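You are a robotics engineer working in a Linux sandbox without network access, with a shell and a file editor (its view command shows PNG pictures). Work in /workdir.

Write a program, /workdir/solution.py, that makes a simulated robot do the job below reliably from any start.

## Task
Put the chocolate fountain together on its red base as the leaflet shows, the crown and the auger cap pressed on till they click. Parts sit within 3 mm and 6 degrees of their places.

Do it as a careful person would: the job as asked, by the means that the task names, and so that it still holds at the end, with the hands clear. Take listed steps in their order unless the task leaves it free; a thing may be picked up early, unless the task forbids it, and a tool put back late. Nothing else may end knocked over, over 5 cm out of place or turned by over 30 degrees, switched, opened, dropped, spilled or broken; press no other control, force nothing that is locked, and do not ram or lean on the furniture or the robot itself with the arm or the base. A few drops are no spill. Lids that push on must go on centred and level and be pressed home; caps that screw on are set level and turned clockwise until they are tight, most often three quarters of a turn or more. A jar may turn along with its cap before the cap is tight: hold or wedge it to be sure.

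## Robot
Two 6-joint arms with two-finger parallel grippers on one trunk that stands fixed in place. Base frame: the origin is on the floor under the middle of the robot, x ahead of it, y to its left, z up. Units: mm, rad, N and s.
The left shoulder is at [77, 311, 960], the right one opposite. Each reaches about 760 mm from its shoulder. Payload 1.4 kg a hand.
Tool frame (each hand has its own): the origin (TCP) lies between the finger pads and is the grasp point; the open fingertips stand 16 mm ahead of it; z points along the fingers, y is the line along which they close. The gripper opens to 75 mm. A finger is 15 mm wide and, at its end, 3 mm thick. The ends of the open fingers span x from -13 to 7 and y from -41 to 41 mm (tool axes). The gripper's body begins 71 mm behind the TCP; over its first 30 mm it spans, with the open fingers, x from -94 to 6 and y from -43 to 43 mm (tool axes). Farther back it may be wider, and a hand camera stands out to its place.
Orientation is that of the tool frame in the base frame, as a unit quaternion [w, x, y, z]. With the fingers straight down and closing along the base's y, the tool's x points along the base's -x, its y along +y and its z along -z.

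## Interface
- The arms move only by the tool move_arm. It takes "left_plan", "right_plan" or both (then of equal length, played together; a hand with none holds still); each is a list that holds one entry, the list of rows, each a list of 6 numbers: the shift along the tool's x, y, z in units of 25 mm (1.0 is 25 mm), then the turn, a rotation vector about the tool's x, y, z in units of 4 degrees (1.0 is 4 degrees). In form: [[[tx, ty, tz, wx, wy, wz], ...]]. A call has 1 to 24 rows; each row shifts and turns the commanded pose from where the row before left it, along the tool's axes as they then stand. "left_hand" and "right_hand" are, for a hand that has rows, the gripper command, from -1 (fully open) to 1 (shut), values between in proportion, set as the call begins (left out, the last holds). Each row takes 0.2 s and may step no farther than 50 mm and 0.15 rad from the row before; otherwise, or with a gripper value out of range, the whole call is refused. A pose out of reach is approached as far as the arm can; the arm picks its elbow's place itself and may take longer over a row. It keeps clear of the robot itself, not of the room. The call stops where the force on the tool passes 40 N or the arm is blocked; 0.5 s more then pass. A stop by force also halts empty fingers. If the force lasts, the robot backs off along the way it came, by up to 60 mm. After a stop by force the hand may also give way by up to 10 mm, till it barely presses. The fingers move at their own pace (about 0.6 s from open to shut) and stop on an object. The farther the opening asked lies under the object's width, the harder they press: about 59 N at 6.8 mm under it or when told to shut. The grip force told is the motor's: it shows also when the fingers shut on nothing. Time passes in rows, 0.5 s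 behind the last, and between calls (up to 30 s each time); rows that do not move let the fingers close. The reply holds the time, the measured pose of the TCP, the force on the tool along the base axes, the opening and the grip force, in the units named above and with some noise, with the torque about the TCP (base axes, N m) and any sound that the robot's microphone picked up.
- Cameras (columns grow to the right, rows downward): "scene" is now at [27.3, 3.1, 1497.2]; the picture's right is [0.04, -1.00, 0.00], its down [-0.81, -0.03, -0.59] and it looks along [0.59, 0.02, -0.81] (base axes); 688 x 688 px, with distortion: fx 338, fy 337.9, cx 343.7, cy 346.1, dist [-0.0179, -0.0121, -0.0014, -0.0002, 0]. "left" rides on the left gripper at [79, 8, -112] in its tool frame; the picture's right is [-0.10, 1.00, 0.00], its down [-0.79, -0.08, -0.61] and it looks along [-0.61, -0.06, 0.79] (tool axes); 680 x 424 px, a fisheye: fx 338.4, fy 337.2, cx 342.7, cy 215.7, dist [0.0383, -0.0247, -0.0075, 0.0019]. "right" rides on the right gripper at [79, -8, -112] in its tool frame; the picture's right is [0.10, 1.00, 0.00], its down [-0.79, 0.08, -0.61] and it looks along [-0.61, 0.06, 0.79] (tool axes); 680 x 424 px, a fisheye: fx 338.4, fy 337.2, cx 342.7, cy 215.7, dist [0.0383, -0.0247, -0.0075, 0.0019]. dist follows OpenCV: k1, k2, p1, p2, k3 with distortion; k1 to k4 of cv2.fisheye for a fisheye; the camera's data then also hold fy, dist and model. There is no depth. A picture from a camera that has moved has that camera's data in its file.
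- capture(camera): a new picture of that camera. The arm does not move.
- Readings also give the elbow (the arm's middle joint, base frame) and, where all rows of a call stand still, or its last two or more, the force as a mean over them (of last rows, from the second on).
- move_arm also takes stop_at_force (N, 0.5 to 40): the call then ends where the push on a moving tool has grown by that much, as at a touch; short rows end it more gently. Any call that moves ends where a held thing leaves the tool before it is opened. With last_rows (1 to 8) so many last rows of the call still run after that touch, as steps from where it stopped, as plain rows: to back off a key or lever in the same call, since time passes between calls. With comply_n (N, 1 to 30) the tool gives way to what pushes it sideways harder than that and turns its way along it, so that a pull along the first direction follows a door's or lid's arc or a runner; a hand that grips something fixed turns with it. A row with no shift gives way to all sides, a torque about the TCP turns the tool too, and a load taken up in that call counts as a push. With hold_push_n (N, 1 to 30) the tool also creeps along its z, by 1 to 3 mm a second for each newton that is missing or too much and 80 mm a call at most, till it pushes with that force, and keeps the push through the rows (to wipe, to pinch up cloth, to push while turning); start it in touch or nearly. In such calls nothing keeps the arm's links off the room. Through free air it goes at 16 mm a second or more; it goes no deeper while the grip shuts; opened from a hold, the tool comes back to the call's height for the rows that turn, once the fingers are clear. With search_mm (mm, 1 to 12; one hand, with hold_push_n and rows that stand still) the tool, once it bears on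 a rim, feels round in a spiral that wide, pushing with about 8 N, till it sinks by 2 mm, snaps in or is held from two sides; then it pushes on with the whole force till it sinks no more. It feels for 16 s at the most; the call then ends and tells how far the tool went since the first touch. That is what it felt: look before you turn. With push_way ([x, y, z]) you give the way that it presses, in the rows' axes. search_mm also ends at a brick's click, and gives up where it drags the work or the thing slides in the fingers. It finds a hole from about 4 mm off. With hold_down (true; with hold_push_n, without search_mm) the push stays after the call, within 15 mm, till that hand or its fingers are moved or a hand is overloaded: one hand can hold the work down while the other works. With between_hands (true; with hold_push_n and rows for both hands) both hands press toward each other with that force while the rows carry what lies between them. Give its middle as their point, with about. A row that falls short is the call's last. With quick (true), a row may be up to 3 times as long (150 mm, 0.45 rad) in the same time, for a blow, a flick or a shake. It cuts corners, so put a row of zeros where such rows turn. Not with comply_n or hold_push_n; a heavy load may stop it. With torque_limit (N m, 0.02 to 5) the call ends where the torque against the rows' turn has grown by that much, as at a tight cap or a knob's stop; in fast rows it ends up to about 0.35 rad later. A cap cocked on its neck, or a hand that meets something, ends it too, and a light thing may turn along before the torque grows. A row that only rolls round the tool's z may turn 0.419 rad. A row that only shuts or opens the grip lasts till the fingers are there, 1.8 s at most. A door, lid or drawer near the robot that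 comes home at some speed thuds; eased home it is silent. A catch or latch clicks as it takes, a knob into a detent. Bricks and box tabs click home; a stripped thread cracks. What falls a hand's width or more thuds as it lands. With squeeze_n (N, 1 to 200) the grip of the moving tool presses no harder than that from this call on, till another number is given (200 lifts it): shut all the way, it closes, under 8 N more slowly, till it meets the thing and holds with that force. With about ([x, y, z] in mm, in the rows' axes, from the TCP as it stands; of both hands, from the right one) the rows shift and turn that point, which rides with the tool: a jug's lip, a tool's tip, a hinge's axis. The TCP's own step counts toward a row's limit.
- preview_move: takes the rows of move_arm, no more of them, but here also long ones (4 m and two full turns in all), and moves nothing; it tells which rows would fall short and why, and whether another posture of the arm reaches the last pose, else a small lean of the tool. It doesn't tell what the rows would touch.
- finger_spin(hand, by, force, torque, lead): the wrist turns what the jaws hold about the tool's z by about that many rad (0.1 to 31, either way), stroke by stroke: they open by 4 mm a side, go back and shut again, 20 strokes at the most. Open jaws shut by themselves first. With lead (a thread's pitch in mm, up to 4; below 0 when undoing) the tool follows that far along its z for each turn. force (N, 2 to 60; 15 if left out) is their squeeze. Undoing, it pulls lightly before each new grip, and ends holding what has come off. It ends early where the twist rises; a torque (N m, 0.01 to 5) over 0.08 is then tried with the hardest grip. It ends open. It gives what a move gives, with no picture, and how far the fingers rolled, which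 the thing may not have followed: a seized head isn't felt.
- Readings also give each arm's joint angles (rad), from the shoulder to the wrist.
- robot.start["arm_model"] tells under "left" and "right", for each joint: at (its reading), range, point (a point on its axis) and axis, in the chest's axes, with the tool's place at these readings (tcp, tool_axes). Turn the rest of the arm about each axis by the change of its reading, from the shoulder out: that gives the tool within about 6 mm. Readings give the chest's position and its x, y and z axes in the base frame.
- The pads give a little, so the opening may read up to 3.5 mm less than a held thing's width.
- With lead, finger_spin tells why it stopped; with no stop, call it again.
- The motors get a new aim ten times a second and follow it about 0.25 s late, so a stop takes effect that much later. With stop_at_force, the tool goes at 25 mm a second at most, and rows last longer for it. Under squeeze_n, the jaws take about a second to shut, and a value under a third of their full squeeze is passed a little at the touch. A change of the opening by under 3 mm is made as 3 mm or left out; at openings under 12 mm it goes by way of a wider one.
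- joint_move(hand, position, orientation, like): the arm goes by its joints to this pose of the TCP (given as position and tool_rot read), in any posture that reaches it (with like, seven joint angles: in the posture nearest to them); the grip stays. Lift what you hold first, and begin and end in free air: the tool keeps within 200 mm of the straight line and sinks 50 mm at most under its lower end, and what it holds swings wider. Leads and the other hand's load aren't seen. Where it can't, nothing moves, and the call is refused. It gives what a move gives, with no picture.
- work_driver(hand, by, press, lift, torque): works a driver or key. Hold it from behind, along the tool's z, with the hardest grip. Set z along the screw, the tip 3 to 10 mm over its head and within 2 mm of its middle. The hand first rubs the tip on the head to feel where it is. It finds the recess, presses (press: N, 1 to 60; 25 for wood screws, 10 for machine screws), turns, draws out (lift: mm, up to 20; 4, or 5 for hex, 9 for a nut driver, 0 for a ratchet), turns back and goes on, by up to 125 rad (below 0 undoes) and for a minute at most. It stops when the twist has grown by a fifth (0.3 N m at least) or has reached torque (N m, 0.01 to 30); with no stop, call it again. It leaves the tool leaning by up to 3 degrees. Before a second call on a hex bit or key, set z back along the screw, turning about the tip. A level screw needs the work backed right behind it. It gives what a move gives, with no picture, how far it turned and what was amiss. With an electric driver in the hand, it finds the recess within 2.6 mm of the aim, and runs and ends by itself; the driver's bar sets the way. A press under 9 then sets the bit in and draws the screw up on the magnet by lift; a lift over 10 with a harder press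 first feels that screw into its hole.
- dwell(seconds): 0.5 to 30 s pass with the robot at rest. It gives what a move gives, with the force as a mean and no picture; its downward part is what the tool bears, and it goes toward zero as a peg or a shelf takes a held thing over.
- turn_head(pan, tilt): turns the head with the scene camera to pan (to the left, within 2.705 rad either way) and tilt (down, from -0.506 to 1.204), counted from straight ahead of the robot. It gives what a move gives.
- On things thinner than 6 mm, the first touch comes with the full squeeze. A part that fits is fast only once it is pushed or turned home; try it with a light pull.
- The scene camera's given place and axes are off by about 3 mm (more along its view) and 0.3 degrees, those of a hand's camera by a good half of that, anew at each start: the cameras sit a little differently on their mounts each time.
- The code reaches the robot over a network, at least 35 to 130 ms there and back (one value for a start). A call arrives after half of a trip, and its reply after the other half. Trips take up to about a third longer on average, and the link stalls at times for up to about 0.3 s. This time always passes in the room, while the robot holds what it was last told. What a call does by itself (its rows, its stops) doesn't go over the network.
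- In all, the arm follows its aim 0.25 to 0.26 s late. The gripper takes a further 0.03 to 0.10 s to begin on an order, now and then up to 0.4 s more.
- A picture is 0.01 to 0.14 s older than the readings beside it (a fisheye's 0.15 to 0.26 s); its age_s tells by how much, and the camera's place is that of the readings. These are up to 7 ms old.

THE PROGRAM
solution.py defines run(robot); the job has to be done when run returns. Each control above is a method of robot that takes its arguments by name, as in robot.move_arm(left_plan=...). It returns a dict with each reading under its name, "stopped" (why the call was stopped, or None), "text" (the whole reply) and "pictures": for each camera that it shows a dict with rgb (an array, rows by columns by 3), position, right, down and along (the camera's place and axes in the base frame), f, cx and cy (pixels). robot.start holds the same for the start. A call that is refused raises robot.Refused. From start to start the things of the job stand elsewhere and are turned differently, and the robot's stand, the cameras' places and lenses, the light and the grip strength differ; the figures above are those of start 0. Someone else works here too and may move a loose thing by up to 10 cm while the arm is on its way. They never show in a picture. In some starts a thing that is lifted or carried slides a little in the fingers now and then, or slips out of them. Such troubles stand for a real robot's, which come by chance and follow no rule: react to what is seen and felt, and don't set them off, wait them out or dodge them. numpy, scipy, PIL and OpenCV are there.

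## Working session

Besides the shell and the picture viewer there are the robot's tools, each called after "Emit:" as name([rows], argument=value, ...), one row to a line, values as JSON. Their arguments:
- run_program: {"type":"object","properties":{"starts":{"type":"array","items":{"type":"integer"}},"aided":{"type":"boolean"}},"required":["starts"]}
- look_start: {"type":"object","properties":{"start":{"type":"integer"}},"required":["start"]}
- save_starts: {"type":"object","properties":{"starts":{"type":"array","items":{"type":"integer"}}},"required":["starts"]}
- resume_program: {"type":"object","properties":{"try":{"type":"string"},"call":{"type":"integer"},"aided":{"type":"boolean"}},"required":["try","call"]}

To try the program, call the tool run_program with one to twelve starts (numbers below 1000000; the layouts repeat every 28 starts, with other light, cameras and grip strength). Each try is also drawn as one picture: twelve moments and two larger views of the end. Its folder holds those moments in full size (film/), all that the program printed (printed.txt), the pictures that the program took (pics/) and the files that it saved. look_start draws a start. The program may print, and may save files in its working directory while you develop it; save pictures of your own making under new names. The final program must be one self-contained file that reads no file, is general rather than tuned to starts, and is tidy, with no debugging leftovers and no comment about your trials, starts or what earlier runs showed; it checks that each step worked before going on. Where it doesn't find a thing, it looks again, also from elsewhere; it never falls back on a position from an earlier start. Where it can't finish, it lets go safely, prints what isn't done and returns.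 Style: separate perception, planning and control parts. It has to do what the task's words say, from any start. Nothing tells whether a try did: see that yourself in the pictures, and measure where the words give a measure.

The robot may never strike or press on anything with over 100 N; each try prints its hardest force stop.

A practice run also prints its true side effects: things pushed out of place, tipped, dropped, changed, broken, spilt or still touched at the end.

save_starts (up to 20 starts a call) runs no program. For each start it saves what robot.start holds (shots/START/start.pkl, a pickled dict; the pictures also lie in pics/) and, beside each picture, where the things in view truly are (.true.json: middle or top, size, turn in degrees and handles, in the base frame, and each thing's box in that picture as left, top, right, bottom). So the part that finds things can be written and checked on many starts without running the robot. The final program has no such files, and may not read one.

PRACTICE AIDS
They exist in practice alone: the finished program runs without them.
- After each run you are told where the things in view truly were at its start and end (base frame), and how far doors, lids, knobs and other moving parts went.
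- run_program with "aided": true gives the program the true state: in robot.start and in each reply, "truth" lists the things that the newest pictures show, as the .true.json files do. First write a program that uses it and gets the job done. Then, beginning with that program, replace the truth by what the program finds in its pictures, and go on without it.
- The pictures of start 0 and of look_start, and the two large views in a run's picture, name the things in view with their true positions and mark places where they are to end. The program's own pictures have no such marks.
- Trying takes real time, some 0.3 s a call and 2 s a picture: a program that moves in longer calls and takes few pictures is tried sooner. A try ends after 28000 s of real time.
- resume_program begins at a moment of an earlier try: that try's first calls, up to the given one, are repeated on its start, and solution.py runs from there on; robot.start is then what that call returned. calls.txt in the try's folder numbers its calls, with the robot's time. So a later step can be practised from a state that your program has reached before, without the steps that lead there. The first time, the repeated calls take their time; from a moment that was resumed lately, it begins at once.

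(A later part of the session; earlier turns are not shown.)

View /workdir/dev/a.png

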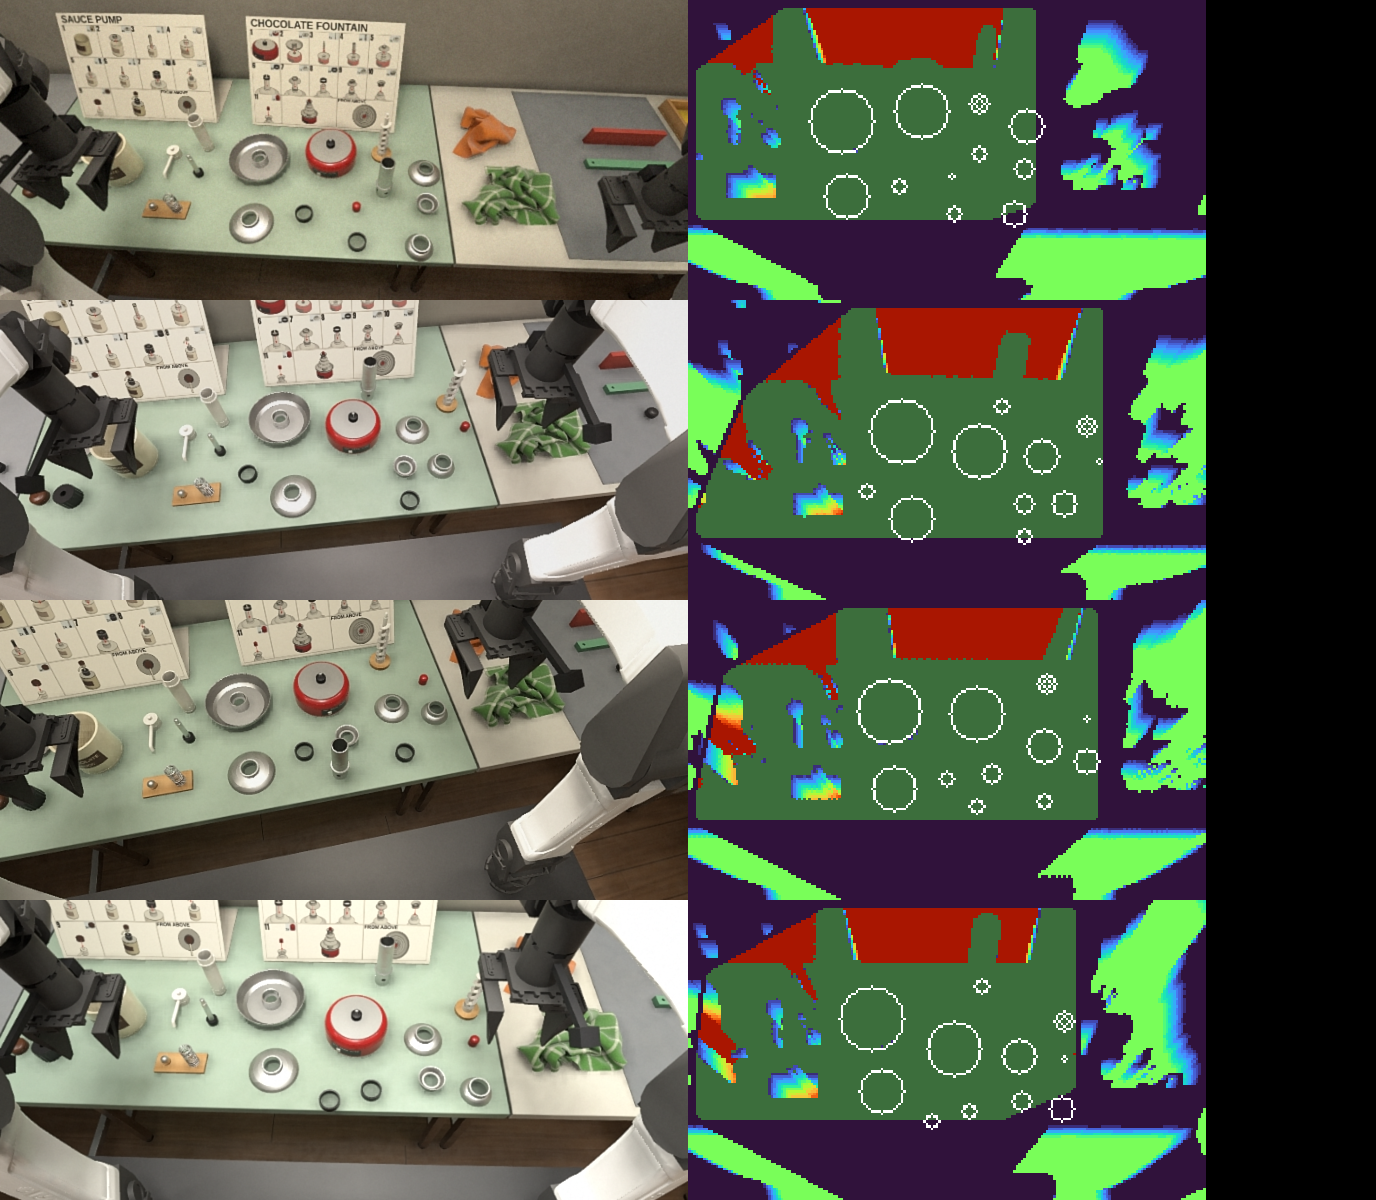

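```bash
cd /workdir && ls -la . src dev runs && cat src/0_head.py src/1_models.py
```

```text
.:
total 44
drwxr-xr-x  8 agent agent 4096 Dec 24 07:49 .
drwxr-xr-x 22 root  root  4096 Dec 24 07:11 ..
drwxr-xr-x  2 agent agent 4096 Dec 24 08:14 dev
drwxr-xr-x  2 agent agent 4096 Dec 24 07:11 pics
drwxr-xr-x  7 agent agent 4096 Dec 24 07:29 runs
drwxr-xr-x 30 agent agent 4096 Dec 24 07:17 shots
-rw-r--r--  1 agent agent 5691 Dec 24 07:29 solution.py
drwxr-xr-x  2 agent agent 4096 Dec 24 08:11 src
drwxr-xr-x  3 agent agent 4096 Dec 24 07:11 start0

dev:
total 27716
drwxr-xr-x 2 agent agent    4096 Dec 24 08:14 .
drwxr-xr-x 8 agent agent    4096 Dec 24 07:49 ..
-rw-r--r-- 1 agent agent 1405897 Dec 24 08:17 a.png
-rw-r--r-- 1 agent agent  912607 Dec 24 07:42 b.png
-rw-r--r-- 1 agent agent    5008 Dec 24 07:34 bundle.py
-rw-r--r-- 1 agent agent    8027 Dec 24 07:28 bundle0.pkl
-rw-r--r-- 1 agent agent    5653 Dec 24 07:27 calib0.py
-rw-r--r-- 1 agent agent    1150 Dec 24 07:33 calib1.py
-rw-r--r-- 1 agent agent    1269 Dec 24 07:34 calib2.py
-rw-r--r-- 1 agent agent    4620 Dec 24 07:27 cams0.pkl
-rw-r--r-- 1 agent agent   18080 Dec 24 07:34 cams_006_start0.pkl
-rw-r--r-- 1 agent agent   18080 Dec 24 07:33 cams_006_start13.pkl
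-rw-r--r-- 1 agent agent    2180 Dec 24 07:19 e1.py
-rw-r--r-- 1 agent agent    3167 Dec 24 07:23 e2.py
-rw-r--r-- 1 agent agent    1592 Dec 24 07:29 e3.py
-rw-r--r-- 1 agent agent    2679 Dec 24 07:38 errm.py
-rw-r--r-- 1 agent agent    2482 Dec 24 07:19 explore_lib.py
-rw-r--r-- 1 agent agent     602 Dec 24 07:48 f0.py
-rw-r--r-- 1 agent agent    1617 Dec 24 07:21 kin.py
-rw-r--r-- 1 agent agent    2000 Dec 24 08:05 lib.py
-rw-r--r-- 1 agent agent 2046631 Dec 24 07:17 m0.png
-rw-r--r-- 1 agent agent 2106269 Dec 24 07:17 m1.png
-rw-r--r-- 1 agent agent 2009748 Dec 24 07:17 m2.png
-rw-r--r-- 1 agent agent 2179953 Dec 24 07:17 m3.png
-rw-r--r-- 1 agent agent 1398612 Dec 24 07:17 m4.png
-rw-r--r-- 1 agent agent    1355 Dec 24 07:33 models.py
-rw-r--r-- 1 agent agent     631 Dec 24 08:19 o0.txt
-rw-r--r-- 1 agent agent     582 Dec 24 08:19 o13.txt
-rw-r--r-- 1 agent agent  501143 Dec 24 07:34 obs_006_start0.pkl
-rw-r--r-- 1 agent agent  510096 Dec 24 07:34 obs_006_start13.pkl
-rw-r--r-- 1 agent agent 2558226 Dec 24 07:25 s0.png
-rw-r--r-- 1 agent agent 2602946 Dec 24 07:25 s1.png
-rw-r--r-- 1 agent agent 2501252 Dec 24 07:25 s2.png
-rw-r--r-- 1 agent agent 2462741 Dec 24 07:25 s3.png
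-rw-r--r-- 1 agent agent 2136155 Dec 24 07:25 s4.png
-rw-r--r-- 1 agent agent     744 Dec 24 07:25 show.py
-rw-r--r-- 1 agent agent     990 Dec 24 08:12 t_col.py
-rw-r--r-- 1 agent agent    1302 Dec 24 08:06 t_crop.py
-rw-r--r-- 1 agent agent    1390 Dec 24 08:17 t_det.py
-rw-r--r-- 1 agent agent    2094 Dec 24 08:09 t_fing.py
-rw-r--r-- 1 agent agent    1725 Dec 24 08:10 t_fing2.py
-rw-r--r-- 1 agent agent    1105 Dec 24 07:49 t_kin.py
-rw-r--r-- 1 agent agent    1053 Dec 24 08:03 t_lag.py
-rw-r--r-- 1 agent agent    2247 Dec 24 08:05 t_rows.py
-rw-r--r-- 1 agent agent    1043 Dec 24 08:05 t_track.py
-rw-r--r-- 1 agent agent    4701 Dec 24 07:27 vis.py
-rw-r--r-- 1 agent agent 1346095 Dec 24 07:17 z0.png
-rw-r--r-- 1 agent agent 1483949 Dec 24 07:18 z4.png

runs:
total 28
drwxr-xr-x 7 agent agent 4096 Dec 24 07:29 .
drwxr-xr-x 8 agent agent 4096 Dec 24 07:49 ..
drwxr-xr-x 3 agent agent 4096 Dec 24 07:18 003_start4
drwxr-xr-x 4 agent agent 4096 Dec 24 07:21 004_start0
drwxr-xr-x 4 agent agent 4096 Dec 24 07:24 005_start0
drwxr-xr-x 4 agent agent 4096 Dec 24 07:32 006_start0
drwxr-xr-x 4 agent agent 4096 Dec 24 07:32 006_start13

src:
total 64
drwxr-xr-x 2 agent agent  4096 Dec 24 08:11 .
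drwxr-xr-x 8 agent agent  4096 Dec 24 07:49 ..
-rw-r--r-- 1 agent agent  2970 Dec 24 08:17 0_head.py
-rw-r--r-- 1 agent agent 12480 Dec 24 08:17 1_models.py
-rw-r--r-- 1 agent agent 20796 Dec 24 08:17 2_perception.py
-rw-r--r-- 1 agent agent  8855 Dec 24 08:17 3_finding.py
"""Puts the chocolate fountain together on its red base.

Models      the parts as bodies of revolution, the arms and the hands
Perception  finds the parts, and fits their outlines to every picture to track
            both the parts and the errors of the arms' readings
Planning    chooses arms, grips, viewpoints and free paths
Control     moves the soft arms onto planned poses and checks every step

Lengths are in mm, angles in rad; poses are 4 x 4 frames in the robot's base frame.
"""
import itertools
from dataclasses import dataclass

import cv2
import numpy as np
from scipy import ndimage
from scipy.spatial import ConvexHull
from scipy.spatial.transform import Rotation

SIDES = ("left", "right")
DEG = np.pi / 180
UP = np.array([0.0, 0.0, 1.0])


# ============================================================== Geometry

def unit(v):
    v = np.asarray(v, float)
    return v / (np.linalg.norm(v, axis=-1, keepdims=True) + 1e-12)


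def turn(rotvec):
    return Rotation.from_rotvec(rotvec).as_matrix()


def rotvec(rotation):
    return Rotation.from_matrix(rotation).as_rotvec()


def frame(position=(0, 0, 0), rotation=np.eye(3)):
    position, rotation = np.asarray(position, float), np.asarray(rotation, float)
    pose = np.zeros(np.broadcast_shapes(position.shape[:-1], rotation.shape[:-2]) + (4, 4))
    pose[..., :3, :3], pose[..., :3, 3], pose[..., 3, 3] = rotation, position, 1
    return pose


def nudge(twist):
    """The frame that is shifted by twist[:3] and turned by twist[3:]."""
    return frame(twist[:3], cv2.Rodrigues(np.array(twist[3:], float))[0])


def inverse(pose):
    back = np.swapaxes(pose[..., :3, :3], -1, -2)
    return frame(-(back @ pose[..., :3, 3:])[..., 0], back)


def apply(pose, points):
    """Points (n x 3) carried by one frame or by a stack of frames."""
    return np.asarray(points, float) @ np.swapaxes(pose[..., :3, :3], -1, -2) + pose[..., None, :3, 3]


def skew(v):
    return np.array([[0, -v[2], v[1]], [v[2], 0, -v[0]], [-v[1], v[0], 0]])


def adjoint(pose):
    """Takes a twist in the pose's own axes to the axes that the pose is given in."""
    rotation = pose[:3, :3]
    return np.block([[rotation, skew(pose[:3, 3]) @ rotation], [np.zeros((3, 3)), rotation]])


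def aligning(start, end):
    """The shortest rotation that takes one direction to another."""
    axis = np.cross(start, end)
    return turn(unit(axis) * np.arctan2(np.linalg.norm(axis), np.dot(start, end)))


def angle_between(a, b):
    return np.arctan2(np.linalg.norm(np.cross(a, b), axis=-1), np.sum(a * b, axis=-1))


def hand_rotation(yaw, tilt):
    """Fingers that close horizontally and lean from the vertical by tilt, towards yaw."""
    yaw, tilt = np.broadcast_arrays(yaw, tilt)
    ahead = np.stack([np.cos(yaw), np.sin(yaw), 0 * yaw], -1)
    along = ahead * np.sin(tilt)[..., None] - UP * np.cos(tilt)[..., None]
    across = np.cross(UP, ahead)
    return np.stack([np.cross(across, along), across, along], -1)


# ============================================================== Models

TABLE = 730.0

CREASE, SMOOTH, FAINT, UNSEEN = 1, 0, -1, -2


class Shape:
    """A body of revolution about z.

    Its profile runs counter-clockwise through rows (r, z, mark). A CREASE shows as a line from
    any side, a SMOOTH row only as a part of the outline, a FAINT row not at all; behind an
    UNSEEN row, the outline up to the next row is not used either."""

    def __init__(self, rows):
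        rows = np.array(rows, float)
        self.start, self.mark = rows[:, :2], rows[:, 2]
        self.end = np.roll(self.start, -1, 0)
        self.normal = unit((self.end - self.start)[:, ::-1] * [1, -1])
        self.radius, self.height = self.start.max(0)

    def surface(self, count):
        """Points on the rings of the profile."""
        a = np.linspace(0, 2 * np.pi, count, endpoint=False)
        return np.vstack([np.c_[r * np.cos(a), r * np.sin(a), np.full(count, z)] for r, z in self.start])

    def outline(self, eye, step):
        """Points on the lines that an eye sees, and the lines' directions."""
        far, bearing = np.hypot(eye[0], eye[1]) + 1e-6, np.arctan2(eye[1], eye[0])
        points, tangents = [], []
        for i, (r, z) in enumerate(self.start):
            if r == 0 or self.mark[i] < SMOOTH:
                continue
            a = np.linspace(0, 2 * np.pi, max(12, int(2 * np.pi * r / step)), endpoint=False)
            before, after = (n[0] * (far * np.cos(a) - r) + n[1] * (eye[2] - z) > 0
                             for n in (self.normal[i - 1], self.normal[i]))
            a = a[(before != after) | (before & (self.mark[i] == CREASE))] + bearing
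            points.append(np.c_[r * np.cos(a), r * np.sin(a), np.full(len(a), z)])
            tangents.append(np.c_[-np.sin(a), np.cos(a), 0 * a])
        for start, end, n, mark in zip(self.start, self.end, self.normal, self.mark):
            if n[0] < 0.05 or mark == UNSEEN:
                continue
            grazing = (n[0] * start[0] + n[1] * (start[1] - eye[2])) / (n[0] * far)
            if abs(grazing) >= 1:
                continue
            count = max(1, int(np.linalg.norm(end - start) / step))
            rz = start + ((np.arange(count) + 0.5) / count)[:, None] * (end - start)
            for a in bearing + np.arccos(grazing) * np.array([1, -1]):
                plane = np.array([[np.cos(a), np.sin(a), 0], UP])
                points.append(rz @ plane)
                tangents.append(np.tile(unit(end - start) @ plane, (count, 1)))
        return np.vstack(points), np.vstack(tangents)

    def hides(self, points, eye, skip=1.5):
        """Which of the points the body hides from the eye."""
        length = np.linalg.norm(eye - points, axis=1, keepdims=True)
        ray = (eye - points) / length
        dr, dz = (self.end - self.start).T
        dz = np.where(np.abs(dz) < 1e-3, 1e-3, dz)
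        r0 = self.start[:, 0] + dr / dz * (points[:, 2:] - self.start[:, 1])
        r1 = dr / dz * ray[:, 2:]
        a = np.sum(ray[:, :2] ** 2, 1, keepdims=True) - r1 * r1 + 1e-12
        b = np.sum(points[:, :2] * ray[:, :2], 1, keepdims=True) - r0 * r1
        c = np.sum(points[:, :2] ** 2, 1, keepdims=True) - r0 * r0
        root = np.sqrt(np.maximum(b * b - a * c, 0))
        hidden = np.zeros(len(points), bool)
        for t in ((-b - root) / a, (-b + root) / a):
            share = (points[:, 2:] + t * ray[:, 2:] - self.start[:, 1]) / dz
            hidden |= np.any((root > 0) & (t > skip) & (t < length) & (share >= 0) & (share <= 1), 1)
        return hidden


class OpenFingers:
    """The edges of the fully open fingers that their own camera sees, in the tool frame."""

    OUTER = [(7, 39.65, 13), (7, 41.2, 5), (7, 42.85, -5), (7, 45.05, -15), (7, 49.4, -25), (7, 57.7, -45)]
    INNER = [(-6.8, 37.5, 13), (-14.3, 37.5, 5), (-24.7, 37.5, -10), (-40.4, 37.5, -35)]

    def outline(self, eye, step):
        points, tangents = [], []
        for edge, sign in itertools.product((self.OUTER, self.INNER), (1, -1)):
            for start, end in itertools.pairwise(np.array(edge) * [1, sign, 1]):
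                count = int(np.linalg.norm(end - start) / step)
                points += list(np.linspace(start, end, count, endpoint=False))
                tangents += [unit(end - start)] * count
        return np.array(points), np.array(tangents)


def tier(radius, skirt):
    return Shape([(radius, 0, CREASE)] + [(r, z, SMOOTH) for r, z in skirt] + [
        (21.3, 15, CREASE), (21.2, 26.8, CREASE), (18.3, 26.8, CREASE), (18.3, 12.7, SMOOTH),
        (radius - 2, 0, FAINT)])


SHAPES = {
    "base": Shape([(0, 0, SMOOTH), (66.5, 0.5, CREASE), (69.3, 4.3, SMOOTH), (69, 41, SMOOTH),
                   (65.5, 50.5, SMOOTH), (58.8, 55.9, SMOOTH), (56, 57.9, CREASE), (11.7, 58.2, CREASE),
                   (11.4, 70.5, SMOOTH), (3.9, 70.5, FAINT), (3.8, 83.3, SMOOTH), (0, 83.3, SMOOTH)]),
    "basin": Shape([(13.3, 0, FAINT), (58.4, 0, SMOOTH), (70, 7.2, SMOOTH), (79.9, 29, CREASE),
                    (79.1, 29, FAINT), (68, 7.9, CREASE), (59.4, 2.3, CREASE), (22, 2.3, CREASE),
                    (21.8, 29.5, SMOOTH), (19.1, 29.4, CREASE), (18.6, 14, CREASE), (13.3, 12.6, CREASE)]),
    "auger": Shape([(0, 0, SMOOTH), (12.7, 0, CREASE), (12.7, 14.3, FAINT), (5, 14.3, UNSEEN),
                    (5, 122, FAINT), (4.9, 145.3, CREASE), (3, 145.3, FAINT), (2.9, 157.5, SMOOTH),
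                    (0, 157.5, SMOOTH)]),
    "tower": Shape([(17.5, 0, CREASE), (17.5, 42.1, FAINT), (20.9, 42.1, FAINT), (20.9, 45.3, CREASE),
                    (17.5, 45.5, CREASE), (17.5, 133.4, FAINT), (14.9, 133.5, CREASE), (14.9, 0, SMOOTH)]),
    "large tier": tier(54.8, [(50.1, 5.7), (37.8, 11.7)]),
    "medium tier": tier(43.8, [(40.4, 5.9), (32.1, 12.3)]),
    "small tier": tier(33.8, [(31.8, 5.8), (27, 12.3)]),
    "spacer": Shape([(21.8, 0, CREASE), (21.8, 15.5, SMOOTH), (18.5, 15.3, SMOOTH), (18.6, 0.2, CREASE)]),
    "crown": Shape([(21.4, 0, CREASE), (21.5, 12.7, SMOOTH), (28, 23.6, CREASE), (25.6, 23.3, CREASE),
                    (19.2, 13, CREASE), (15, 12.8, CREASE), (15, 10, FAINT), (18.3, 10, FAINT),
                    (18.3, 0, FAINT)]),
    "cap": Shape([(0, 0, SMOOTH), (10.6, 0, CREASE), (10.6, 18.7, SMOOTH), (7.9, 22.5, SMOOTH),
                  (4.2, 24.6, SMOOTH), (0, 25.2, SMOOTH)]),
    "stand": Shape([(0, 0, SMOOTH), (27.8, 0.2, CREASE), (27.8, 9.5, CREASE), (4, 9.5, UNSEEN),
                    (4, 22, FAINT), (0, 22, SMOOTH)]),
    "fingers": OpenFingers(),
}

# Rings (r, z) on each part's surface, and their colour.
COLOURS = {
    "base": [(69.5, 25, "red"), (63, 53.5, "red"), (40, 58.5, "steel")],
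    "basin": [(45, 3, "steel"), (72, 18, "steel")],
    "large tier": [(36, 12.5, "steel"), (46, 8, "steel")],
    "medium tier": [(33, 12.5, "steel")],
    "small tier": [(26, 13, "steel")],
    "crown": [(22, 19, "steel")],
    "spacer": [(22, 8, "dark"), (18.2, 8, "dark")],
    "tower": [(14.5, 122, "dark")],
    "cap": [(10.8, 9, "red"), (5, 24.5, "red")],
    "stand": [(21, 10, "wood")],
}


class Kinematics:
    """A six-joint arm: a vertical axis, three parallel ones, and two that meet in the wrist."""

    def __init__(self, model, chest):
        used = [0, 1, 3, 4, 5, 6]
        self.rest = frame(np.add(model["tcp"], chest),
                          Rotation.from_matrix(np.transpose(model["tool_axes"])).as_matrix())
        self.points = np.array(model["point"])[used] + chest
        axes, along = unit(np.array(model["axis"])[used]), self.rest[:3, 2]
        self.points[4] += axes[4] * np.dot(self.points[5] - self.points[4], axes[4])
        link = unit(self.points[4] - self.points[3])
        sense = np.sign([axes[0] @ UP, 1, 1, 1, axes[4] @ np.cross(axes[1], link), axes[5] @ along])
        self.axes = axes * sense[:, None]
        self.at = np.array(model["at"])[used] * sense
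        self.limits = np.sort(np.array(model["range"])[used] * sense[:, None])
        self.foot = self.points[0]
        self.wrist = apply(inverse(self.rest), self.points[4:5])[0]
        outward = np.cross(axes[1], UP)
        self.bearing = np.arctan2(outward[1], outward[0])
        flat = (self.points[:5] - self.foot) @ (UP + 1j * outward)
        self.shoulder, (self.upper, self.lower, self.link) = flat[1], np.diff(flat[1:])
        self.bend_axis = self.rest[:3, :3].T @ self.axes[4]
        self.bend_at = np.arcsin(along @ np.cross(self.axes[4], link))

    def links(self, q):
        """How each link has moved from its place in the model."""
        change, moved = np.asarray(q) - self.at, [np.eye(4)]
        for i, (axis, point) in enumerate(zip(self.axes, self.points)):
            k, a = skew(axis), change[..., i, None, None]
            rotation = np.eye(3) + np.sin(a) * k + (1 - np.cos(a)) * (k @ k)
            moved.append(moved[-1] @ frame(point - rotation @ point, rotation))
        return np.stack(moved[1:], -3)

    def tool(self, q):
        return self.links(q)[..., 5, :, :] @ self.rest

    def skeleton(self, q):
        """A point on each joint's axis, and the axes."""
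        links = self.links(q)
        points = np.einsum("...ijk,ik->...ij", links[..., :3, :3], self.points) + links[..., :3, 3]
        return points, np.einsum("...ijk,ik->...ij", links[..., :3, :3], self.axes)

    def joints(self, pose):
        """The joint angles of a pose, elbow up; NaN where it is too far."""
        wrist = apply(pose, [self.wrist])[..., 0, :] - self.foot
        bearing = np.arctan2(wrist[..., 1], wrist[..., 0])
        outward = np.stack([np.cos(bearing), np.sin(bearing), 0 * bearing], -1)
        plane, pitch_axis, along = UP + 1j * outward, np.cross(UP, outward), pose[..., :3, 2]
        link = np.sum(along * plane, -1)
        link = link / np.abs(link)
        span = np.sum(wrist * plane, -1) - self.shoulder - link * abs(self.link)
        a, b, c = abs(self.upper), abs(self.lower), np.abs(span)
        with np.errstate(invalid="ignore"):
            upper = span * np.exp(-1j * np.arccos((a * a + c * c - b * b) / (2 * a * c)))
            lower = span * np.exp(1j * np.arccos((b * b + c * c - a * a) / (2 * b * c)))
            pitches = [np.angle(upper / self.upper), np.angle(lower / self.lower), np.angle(link / self.link)]
        link = UP * link.real[..., None] + outward * link.imag[..., None]
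        bend_axis = np.cross(pitch_axis, link)
        bend = np.arcsin(np.sum(along * np.cross(bend_axis, link), -1)) - self.bend_at
        rolled = pose[..., :3, :3] @ self.bend_axis
        roll = np.arctan2(np.sum(np.cross(bend_axis, rolled) * along, -1), np.sum(bend_axis * rolled, -1))
        return self.at + np.stack([bearing - self.bearing, pitches[0], pitches[1] - pitches[0],
                                   pitches[2] - pitches[1], bend, roll], -1)

    def torques(self, q):
        """Roughly what the arm's weight loads each joint with, in N m."""
        points, axes = self.skeleton(q)
        centres = np.vstack([(points[1:4] + points[2:5]) / 2, points[5] + 20 * axes[5]])
        weights = -9.81e-3 * np.array([1.3, 1.0, 0.4, 1.0])[:, None] * UP
        carried = np.arange(6)[:, None] <= [1, 2, 3, 5]
        moments = np.cross(centres - points[:, None], weights)
        return np.einsum("jk,jkl,jl->j", carried, moments, axes)


def box(xs, ys, zs):
    return np.array(list(itertools.product(xs, ys, zs)), float)


# The plate that both arms stand on, as the corners of a box.
PLATE = np.array([[-90, -430, 825], [160, 430, 866]])


def hand_pieces(gap):
    """The hand as convex pieces in the tool frame: two fingers, rail, motor, camera, bracket."""
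    finger = np.array([(7, 0, 16), (7, 3, 16), (-3, 0, 16), (-3, 3, 16), (-13, 0, 5), (-13, 4, 5),
                       (7, 0, -55), (7, 25, -52), (-64, 0, -47), (-64, 25, -52)]) + [0, gap / 2, 0]
    wide = max(46, gap / 2 + 25)
    return [finger, finger * [1, -1, 1],
            box((-94, 8), (-wide, wide), (-55, -95)), box((-74, -14), (-30, 30), (-95, -190)),
            box((67, 95), (-21, 21), (-100, -130)), box((-14, 70), (-10, 10), (-118, -140))]


def link_balls(kinematics, q):
    """Balls (centres, radii) round the arm from its shoulder to its wrist."""
    joints = kinematics.skeleton(q)[0]
    shares = np.linspace(0, 1, 6)[:, None]
    limbs = [joints[..., i, None, :] * (1 - shares) + joints[..., i + 1, None, :] * shares for i in (1, 2)]
    return np.concatenate(limbs + [joints[..., 4:5, :]], -2), np.r_[[55] * 6, [50] * 6, 58]
```

```bash
cd /workdir && cat src/2_perception.py
```

```text
# ============================================================== Perception

class View:
    """A picture, its lens and its edges."""

    DIRECTIONS = 12

    def __init__(self, camera, picture):
        self.camera = camera
        axes = np.transpose([picture["right"], picture["down"], picture["along"]])
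        self.given = frame(picture["position"], Rotation.from_matrix(axes).as_matrix())
        self.focal = np.array([picture["f"], picture["fy"]])
        self.centre = np.array([picture["cx"], picture["cy"]])
        self.dist, self.fisheye = picture["dist"], picture["model"] == "fisheye"
        self.rgb = picture["rgb"].astype(np.float32)
        self.size = np.array(self.rgb.shape[1::-1])
        self.smooth = cv2.GaussianBlur(self.rgb, (0, 0), 0.6)
        self.edge_maps = {}

    def pixels(self, points):
        """Where points that are given in the camera's axes show."""
        k, (x, y, z) = self.dist, np.moveaxis(points, -1, 0)
        if self.fisheye:
            r = np.hypot(x, y) + 1e-9
            t = np.arctan2(r, z)
            gain = t * np.polyval([k[3], k[2], k[1], k[0], 1], t * t) / r
            return np.stack([x * gain, y * gain], -1) * self.focal + self.centre
        x, y = x / np.maximum(z, 1), y / np.maximum(z, 1)
        r2 = np.minimum(x * x + y * y, 3)
        gain = 1 + r2 * (k[0] + r2 * (k[1] + r2 * k[4]))
        return np.stack([x * gain + 2 * k[2] * x * y + k[3] * (r2 + 2 * x * x),
                         y * gain + k[2] * (r2 + 2 * y * y) + 2 * k[3] * x * y], -1) * self.focal + self.centre

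    def shows(self, points):
        pixels = self.pixels(points)
        inside = np.all((pixels > 4) & (pixels < self.size - 5), -1)
        return inside & (angle_between(points, UP) < 58 * DEG)

    def normals(self, points, tangents):
        along = unit(self.pixels(points + 0.1 * tangents) - self.pixels(points))
        return along[:, ::-1] * [-1, 1]

    def edge_map(self, slack):
        """For each direction, how much each pixel looks like an edge, give or take slack pixels."""
        if slack not in self.edge_maps:
            if slack:
                disc = cv2.getStructuringElement(cv2.MORPH_ELLIPSE, (2 * slack + 1,) * 2)
                maps = [cv2.GaussianBlur(cv2.dilate(m, disc), (0, 0), 0.6 * slack) for m in self.edge_map(0)]
            else:
                image = cv2.GaussianBlur(22 * np.sqrt(self.rgb + 8), (0, 0), 0.9)
                gx, gy = (cv2.Sobel(image, cv2.CV_32F, *d, scale=1 / 8) for d in ((1, 0), (0, 1)))
                xx, xy, yy = (cv2.transform(m, np.full((1, 3), 1 / 3)) for m in (gx * gx, gx * gy, gy * gy))
                power = xx + yy + 1e-6
                clear = np.sqrt(power) / (np.sqrt(power) + 4)
                maps = []
                for a in np.arange(self.DIRECTIONS) * np.pi / self.DIRECTIONS:
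                    c, s = np.float32(np.cos(a)), np.float32(np.sin(a))
                    share = (c * c * xx + 2 * c * s * xy + s * s * yy) / power
                    maps.append(clear * (np.square(np.square(share)) - 0.27))
            self.edge_maps[slack] = np.array(maps)
        return self.edge_maps[slack]

    def edginess(self, pixels, normals, slack=0):
        """The edge map's value for line points; pixels may hold many placings of the same points."""
        direction = np.rint(np.arctan2(normals[:, 1], normals[:, 0]) / np.pi * self.DIRECTIONS).astype(int)
        u, v = (np.clip(pixels[..., i] + 0.5, 0, self.size[i] - 1).astype(np.int32) for i in (0, 1))
        return self.edge_map(slack)[direction % self.DIRECTIONS, v, u]

    def nearest_edges(self, pixels, normals, reach):
        """How far along its normal each point has an edge, and the edge's strength."""
        step = 0.5
        offsets = np.arange(-reach - 1, reach + 1.01, step)
        tangents, profile = normals[:, ::-1] * [-1, 1], 0
        for aside in (-1.2, 0, 1.2):
            grid = (pixels + aside * tangents)[:, None] + offsets[:, None] * normals[:, None]
            profile = profile + cv2.remap(self.smooth, grid.astype(np.float32), None, cv2.INTER_CUBIC,
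                                          borderMode=cv2.BORDER_REPLICATE) / 3
        slope = np.sqrt(np.mean((profile[:, 2:] - profile[:, :-2]) ** 2, 2)) / (2 * step)
        a, b, c = slope[:, :-2], slope[:, 1:-1], slope[:, 2:]
        peak = (b >= a) & (b > c)
        offsets = offsets[2:-2] + peak * step * 0.5 * (a - c) / np.minimum(a - 2 * b + c, -1e-6)
        best = np.argmax(peak * b / (b + 6) * np.exp(-0.5 * (offsets / (0.6 * reach)) ** 2), 1)
        rows = np.arange(len(best))
        return offsets[rows, best], (b * peak)[rows, best]


class Belief:
    """A Gaussian over named blocks of numbers."""

    def __init__(self):
        self.mean, self.cov, self.blocks = np.zeros(0), np.zeros((0, 0)), {}

    def reset(self, name, sigma, mean=0.0):
        """Makes a block independent of the rest; sigma is a vector or a root of the covariance."""
        root = np.diag(sigma) if np.ndim(sigma) == 1 else sigma
        if name not in self.blocks:
            self.blocks[name] = np.arange(len(root)) + len(self.mean)
            self.mean, self.cov = np.pad(self.mean, (0, len(root))), np.pad(self.cov, (0, len(root)))
        self.fade(self.blocks[name], 0, root @ root.T)
        self.mean[self.blocks[name]] = mean

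    def fade(self, index, keep, noise):
        """Scales some of the numbers by keep and adds noise with the given covariance."""
        scale = np.ones(len(self.mean))
        scale[index] = keep
        self.mean, self.cov = self.mean * scale, self.cov * np.outer(scale, scale)
        self.cov[np.ix_(index, index)] += noise


class ArmState:
    """An arm's readings and a model of how its true pose differs from them.

    The errors are six rows of six: joint offsets, sag under load, play, slack that changes with
    the posture, and the misplacement of the arm's foot and of the camera on the hand."""

    SIGMA = np.array([np.array([1, 1, 1, 3.5, 1.5, 3.5]) * DEG,
                      np.array([0, 0.03, 0.08, 0.3, 0.7, 0]) * DEG,
                      np.array([0.08, 0.03, 0.03, 0.04, 0.05, 0.05]) * DEG,
                      np.array([0.05, 0.05, 0.05, 0.08, 0.08, 0.08]) * DEG,
                      [12, 12, 12, 0.3 * DEG, 0.8 * DEG, 0.3 * DEG],
                      [1.1, 1.1, 2.2, 0.25 * DEG, 0.25 * DEG, 0.25 * DEG]])
    USUAL = np.array([[0] * 6, [0, 0.04, 0, 0.4, 0.5, 0], [0.12, 0.01, 0.01, 0.02, 0.05, 0.05],
                      [0] * 6, [0] * 6, [0] * 6]) * DEG
    PLAY = 0.12 * DEG

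    def __init__(self, side, start, belief):
        self.side, self.belief = side, belief
        self.kinematics = Kinematics(start["arm_model"][side], start["chest position"])
        self.mount = inverse(self.kinematics.rest) @ View(side, start["pictures"][side]).given
        belief.reset(side, self.SIGMA.ravel(), self.USUAL.ravel())
        self.block = belief.blocks[side]
        self.q, self.lag = self.kinematics.at, np.zeros(6)
        self.read(start)

    def read(self, reply):
        w, x, y, z = reply[self.side + "_tool_rot"]
        self.gap = reply[self.side + "_finger_gap"]
        self.force = np.array(reply[self.side + "_force"])
        self.move_to(frame(reply[self.side + "_position"], Rotation.from_quat([x, y, z, w]).as_matrix()))

    def move_to(self, reading):
        q = self.kinematics.joints(reading)
        q = q if np.all(np.isfinite(q)) else self.q
        travel = q - self.q
        keep = np.exp(-np.abs(travel) / 0.2 - np.linalg.norm(travel) / 1.0)
        self.belief.fade(self.block[18:24], keep, np.diag((1 - keep ** 2) * self.SIGMA[3] ** 2))
        self.reading, self.q, self.lag = reading, q, np.clip(self.lag - travel / self.PLAY, -1, 1)
        self.load = self.kinematics.torques(q)
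        self.leftover = inverse(self.kinematics.tool(q)) @ reading

    def errors(self, mean, load, lag):
        """The joints' errors, and the frame by which the whole arm is misplaced."""
        offset, sag, play, slack, stand, _ = mean[self.block].reshape(6, 6)
        foot = frame(self.kinematics.foot)
        return offset + sag * load + play * lag + slack, foot @ nudge(stand) @ inverse(foot)

    def tool(self, mean):
        """The true pose of the tool, and how it twists with each number of the belief."""
        bent, stand = self.errors(mean, self.load, self.lag)
        points, axes = self.kinematics.skeleton(self.q + bent)
        screws = adjoint(stand) @ np.vstack([np.cross(points, axes).T, axes.T])
        jacobian = np.zeros((6, len(mean)))
        jacobian[:, self.block[:30]] = np.hstack([screws, screws * self.load, screws * self.lag, screws,
                                                  adjoint(frame(self.kinematics.foot))])
        return stand @ self.kinematics.tool(self.q + bent) @ self.leftover, jacobian

    def camera(self, mean):
        pose, jacobian = self.tool(mean)
        pose = pose @ self.mount @ nudge(mean[self.block[30:]])
        jacobian[:, self.block[30:]] = adjoint(pose)
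        return pose, jacobian

    def joints_for(self, pose):
        """What the joints read when the tool truly has the pose (or each of a stack of poses)."""
        bent, stand = self.errors(self.belief.mean, self.load, self.lag)
        return self.kinematics.joints(inverse(stand) @ pose) - bent

    def true_tool(self, q):
        bent, stand = self.errors(self.belief.mean, self.load, self.lag)
        return stand @ self.kinematics.tool(q + bent)


# How unsure a part's pose is when it has just been found on the table.
ON_TABLE = np.array([4, 4, 0.3, 0.1 * DEG, 0.1 * DEG, 0])


@dataclass(eq=False)
class Part:
    """A thing with a known shape that rests in the room, on another part or in a hand."""
    kind: str
    nominal: np.ndarray = None
    parent: object = None

    @property
    def shape(self):
        return SHAPES[self.kind]


@dataclass
class Fit:
    """How well a part's lines lie on a picture's edges."""
    points: int
    quality: float

    @property
    def good(self):
        return self.quality > 0.45 + 0.6 / np.sqrt(self.points)


class World:
    """What is known of the arms, the cameras and the parts."""

    SPACING = 3.0
    FEWEST = 14

    def __init__(self, start):
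        self.belief, self.parts = Belief(), []
        self.belief.reset("scene", [3, 3, 10, 0.4 * DEG, 0.4 * DEG, 0.4 * DEG])
        self.belief.reset("misfit", np.zeros(6))
        self.arms = {side: ArmState(side, start, self.belief) for side in SIDES}
        self.random = np.random.default_rng(0)

    def read(self, reply):
        for arm in self.arms.values():
            arm.read(reply)

    def put(self, part, pose, sigma, parent=None):
        """From now on the part is taken to rest on parent, at about this pose."""
        if part not in self.parts:
            self.parts.append(part)
        part.parent, part.nominal = parent, inverse(self.pose(parent)) @ pose
        self.belief.reset(part, sigma)

    def has_room(self, kind, spot, gap):
        """Whether a part could stand at a spot with a gap to all known parts."""
        return all(np.linalg.norm(self.pose(part)[:2, 3] - spot[:2]) > part.shape.radius + SHAPES[kind].radius + gap
                   for part in self.parts if self.pose(part)[2, 3] < TABLE + 5)

    def locate(self, thing, mean):
        """The pose of a part, a tool or a view's camera, with its jacobian."""
        if thing is None:
            return np.eye(4), np.zeros((6, len(mean)))
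        if isinstance(thing, ArmState):
            return thing.tool(mean)
        if isinstance(thing, Part):
            pose, jacobian = self.locate(thing.parent, mean)
            block = self.belief.blocks[thing]
            pose = pose @ thing.nominal @ nudge(mean[block])
            jacobian[:, block] = adjoint(pose)
            return pose, jacobian
        if thing.camera in self.arms:
            return self.arms[thing.camera].camera(mean)
        block, place = self.belief.blocks["scene"], frame(thing.given[:3, 3])
        jacobian = np.zeros((6, len(mean)))
        jacobian[:, block] = adjoint(place)
        return place @ nudge(mean[block]) @ inverse(place) @ thing.given, jacobian

    def pose(self, thing):
        return self.locate(thing, self.belief.mean)[0]

    def hider(self, eye):
        """A function that tells which points the parts and the arms hide from the eye."""
        bodies = [(part.shape, inverse(self.pose(part))) for part in self.parts]
        hulls, balls = [ConvexHull(box(*PLATE.T)).equations], []
        for arm in self.arms.values():
            tool = self.pose(arm)
            for piece in hand_pieces(arm.gap):
                planes = ConvexHull(apply(tool, piece)).equations - [0, 0, 0, 1.5]
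                if np.max(planes @ np.r_[eye, 1]) > 0:
                    hulls.append(planes)
            balls += zip(*link_balls(arm.kinematics, arm.q))

        def hidden(points):
            rays = points - eye
            result = np.zeros(len(points), bool)

            def passes(centre, radius):
                share = np.clip(rays @ (centre - eye) / np.sum(rays * rays, 1), 0, 1)
                return np.linalg.norm(eye + share[:, None] * rays - centre, axis=1) < radius

            for centre, radius in balls:
                result |= passes(centre, radius)
            for shape, back in bodies:
                middle = apply(inverse(back), [UP * shape.height / 2])[0]
                near = ~result & passes(middle, np.hypot(shape.radius, shape.height / 2))
                if near.any():
                    result[near] = shape.hides(apply(back, points[near]), apply(back, [eye])[0])
            for planes in hulls:
                a, b = points @ planes[:, :3].T + planes[:, 3], planes @ np.r_[eye, 1]
                share = a / np.where(a == b, 1e-9, a - b)
                result |= np.where(a > b, share, 0).max(1).clip(0) < np.where(a < b, share, 1).min(1).clip(None, 1)
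            return result

        return hidden

    def lines(self, view, part, hidden):
        """The points of the part's lines that the view should show, and their directions."""
        pose = self.pose(part)
        seen = inverse(self.pose(view)) @ pose
        eye = inverse(seen)[:3, 3]
        points, tangents = part.shape.outline(eye, self.SPACING * np.linalg.norm(eye) / view.focal[0])
        keep = view.shows(apply(seen, points))
        keep[keep] = ~hidden(apply(pose, points[keep]))
        return points[keep], tangents[keep]

    def project(self, view, part, points, tangents, mean):
        """Pixels and normals of line points, how they move with the part's twist, and that twist's jacobian."""
        (camera, camera_jacobian), (pose, jacobian) = self.locate(view, mean), self.locate(part, mean)
        misfit = self.belief.blocks["misfit"]
        jacobian = adjoint(inverse(pose)) @ (jacobian - camera_jacobian)
        jacobian[:, misfit] = np.eye(6)
        seen = inverse(camera) @ pose @ nudge(mean[misfit])
        spots = apply(seen, points)
        pixels = view.pixels(spots)
        shift = np.stack([view.pixels(spots + 0.01 * axis) - pixels for axis in seen[:3, :3].T], -1) / 0.01
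        motion = np.concatenate([shift, np.cross(points[:, None], shift)], -1)
        return pixels, view.normals(spots, tangents @ seen[:3, :3].T), motion, jacobian

    def search(self, view, pixels, normals, motion):
        """The likeliest placing of the lines on the edges, in units of the columns of motion."""
        pick = slice(None, None, 1 + len(pixels) // 120)
        pixels, normals, motion = pixels[pick], normals[pick], motion[pick]
        _, spread, modes = np.linalg.svd(np.einsum("nik,ni->nk", motion, normals), full_matrices=False)
        spread /= np.sqrt(len(pixels))
        if spread[0] < 0.5:
            return np.zeros(6)
        motion = (motion @ modes.T).reshape(-1, 6).astype(np.float32)
        best, scatter = np.zeros((1, 6)), np.full(6, 1.4)
        for slack in [s for s in (2, 1) if spread[0] > 2 * s] + [0, 0]:
            count = int(np.clip(60 * np.prod(np.maximum(1, spread * scatter / (1 + slack))), 400, 12000))
            noise = self.random.normal(size=(count, 6)) * scatter * (spread > 0.3)
            trials = np.vstack([best, best[np.arange(count) % len(best)] + noise])
            placed = pixels.astype(np.float32) + (trials.astype(np.float32) @ motion.T).reshape(len(trials), -1, 2)
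            score = view.edginess(placed, normals, slack).mean(1) - 0.004 * np.sum(trials ** 2, 1)
            best = trials[np.argsort(-score)[:4 + 12 * slack]]
            scatter = np.minimum(1, (0.5 + 0.6 * slack) / (spread + 1e-9))
        return best[0] @ modes

    def fit(self, view, part, hidden):
        """Fits a part's lines to the view. A good fit goes into the belief; None: it is not in sight."""
        belief = self.belief
        points, tangents = self.lines(view, part, hidden)
        if len(points) < self.FEWEST:
            return None
        eye = (inverse(self.pose(part)) @ self.pose(view))[:3, 3] - points.mean(0)
        pixel, size = np.linalg.norm(eye) / view.focal[0], np.sqrt(points.var(0).sum())
        blurred = np.r_[0.15 * pixel, 0.15 * pixel, 0.25 * pixel * np.linalg.norm(eye) / size, [0.2 * pixel / size] * 3]
        belief.reset("misfit", adjoint(frame(points.mean(0), aligning(UP, unit(eye)))) * blurred)

        pixels, normals, motion, jacobian = self.project(view, part, points, tangents, belief.mean)
        variances, axes = np.linalg.eigh(jacobian @ belief.cov @ jacobian.T)
        sigmas = np.sqrt(np.maximum(variances, 1e-12))
        pull = axes @ (self.search(view, pixels, normals, motion @ (axes * sigmas)) / sigmas)
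        mean = belief.mean + belief.cov @ jacobian.T @ pull
        for reach in (3, 2, 2, 1.5):
            pixels, normals, motion, jacobian = self.project(view, part, points, tangents, mean)
            offsets, strength = view.nearest_edges(pixels, normals, reach)
            across = np.einsum("nik,ni->nk", motion, normals)
            target = offsets + across @ jacobian @ (mean - belief.mean)
            spread, left = jacobian @ belief.cov @ jacobian.T, offsets
            for _ in range(4):
                weight = strength ** 2 / (strength ** 2 + 16) / (1 + (3.5 * left / reach) ** 2) ** 2
                information = (across.T * weight) @ across
                damping = np.linalg.inv(np.eye(6) + information @ spread)
                pull = damping @ (across.T * weight) @ target
                left = target - across @ spread @ pull
            mean = belief.mean + belief.cov @ jacobian.T @ pull
        on_edge = (np.abs(left) < 0.8) & (strength > 2) & (
            view.edginess(pixels + offsets[:, None] * normals, normals) > 0.05)
        result = Fit(len(points), float(np.mean(on_edge)))
        result.surprise = float(pull @ spread @ pull)
        if result.good and result.surprise < 30:
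            gain = belief.cov @ jacobian.T
            belief.mean, belief.cov = mean, belief.cov - gain @ damping @ information @ gain.T
            belief.cov = (belief.cov + belief.cov.T) / 2
        else:
            result.quality = min(result.quality, 0.45)
        return result

    def fit_fingers(self, view):
        """Finds how a camera sits on its hand from the outline of the open fingers."""
        fingers = Part("fingers", np.eye(4), self.arms[view.camera])
        self.belief.reset(fingers, np.zeros(6))
        return self.fit(view, fingers, lambda points: np.zeros(len(points), bool))

    def observe(self, view):
        """Fits every part in sight; returns a Fit for each."""
        if view.camera in self.arms:
            arm = self.arms[view.camera]
            arm.move_to(view.given @ inverse(arm.mount))
        hidden = self.hider(self.pose(view)[:3, 3])
        counts = {part: len(self.lines(view, part, hidden)[0]) for part in self.parts}
        order = sorted((part for part in self.parts if counts[part] >= self.FEWEST), key=counts.get, reverse=True)
        prior, outcomes = (self.belief.mean, self.belief.cov), []
        for first in order[:3]:
            self.belief.mean, self.belief.cov = prior[0].copy(), prior[1].copy()
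            fits = {part: self.fit(view, part, hidden) for part in sorted(order, key=lambda p: p is not first)}
            fits = {part: fit for part, fit in fits.items() if fit}
            support = sum(np.sqrt(fit.points) for fit in fits.values() if fit.good)
            outcomes.append((support, fits, self.belief.mean, self.belief.cov))
            if support >= 0.6 * sum(np.sqrt(fit.points) for fit in fits.values()):
                break
        if not outcomes:
            return {}
        _, fits, self.belief.mean, self.belief.cov = max(outcomes, key=lambda outcome: outcome[0])
        return fits
```

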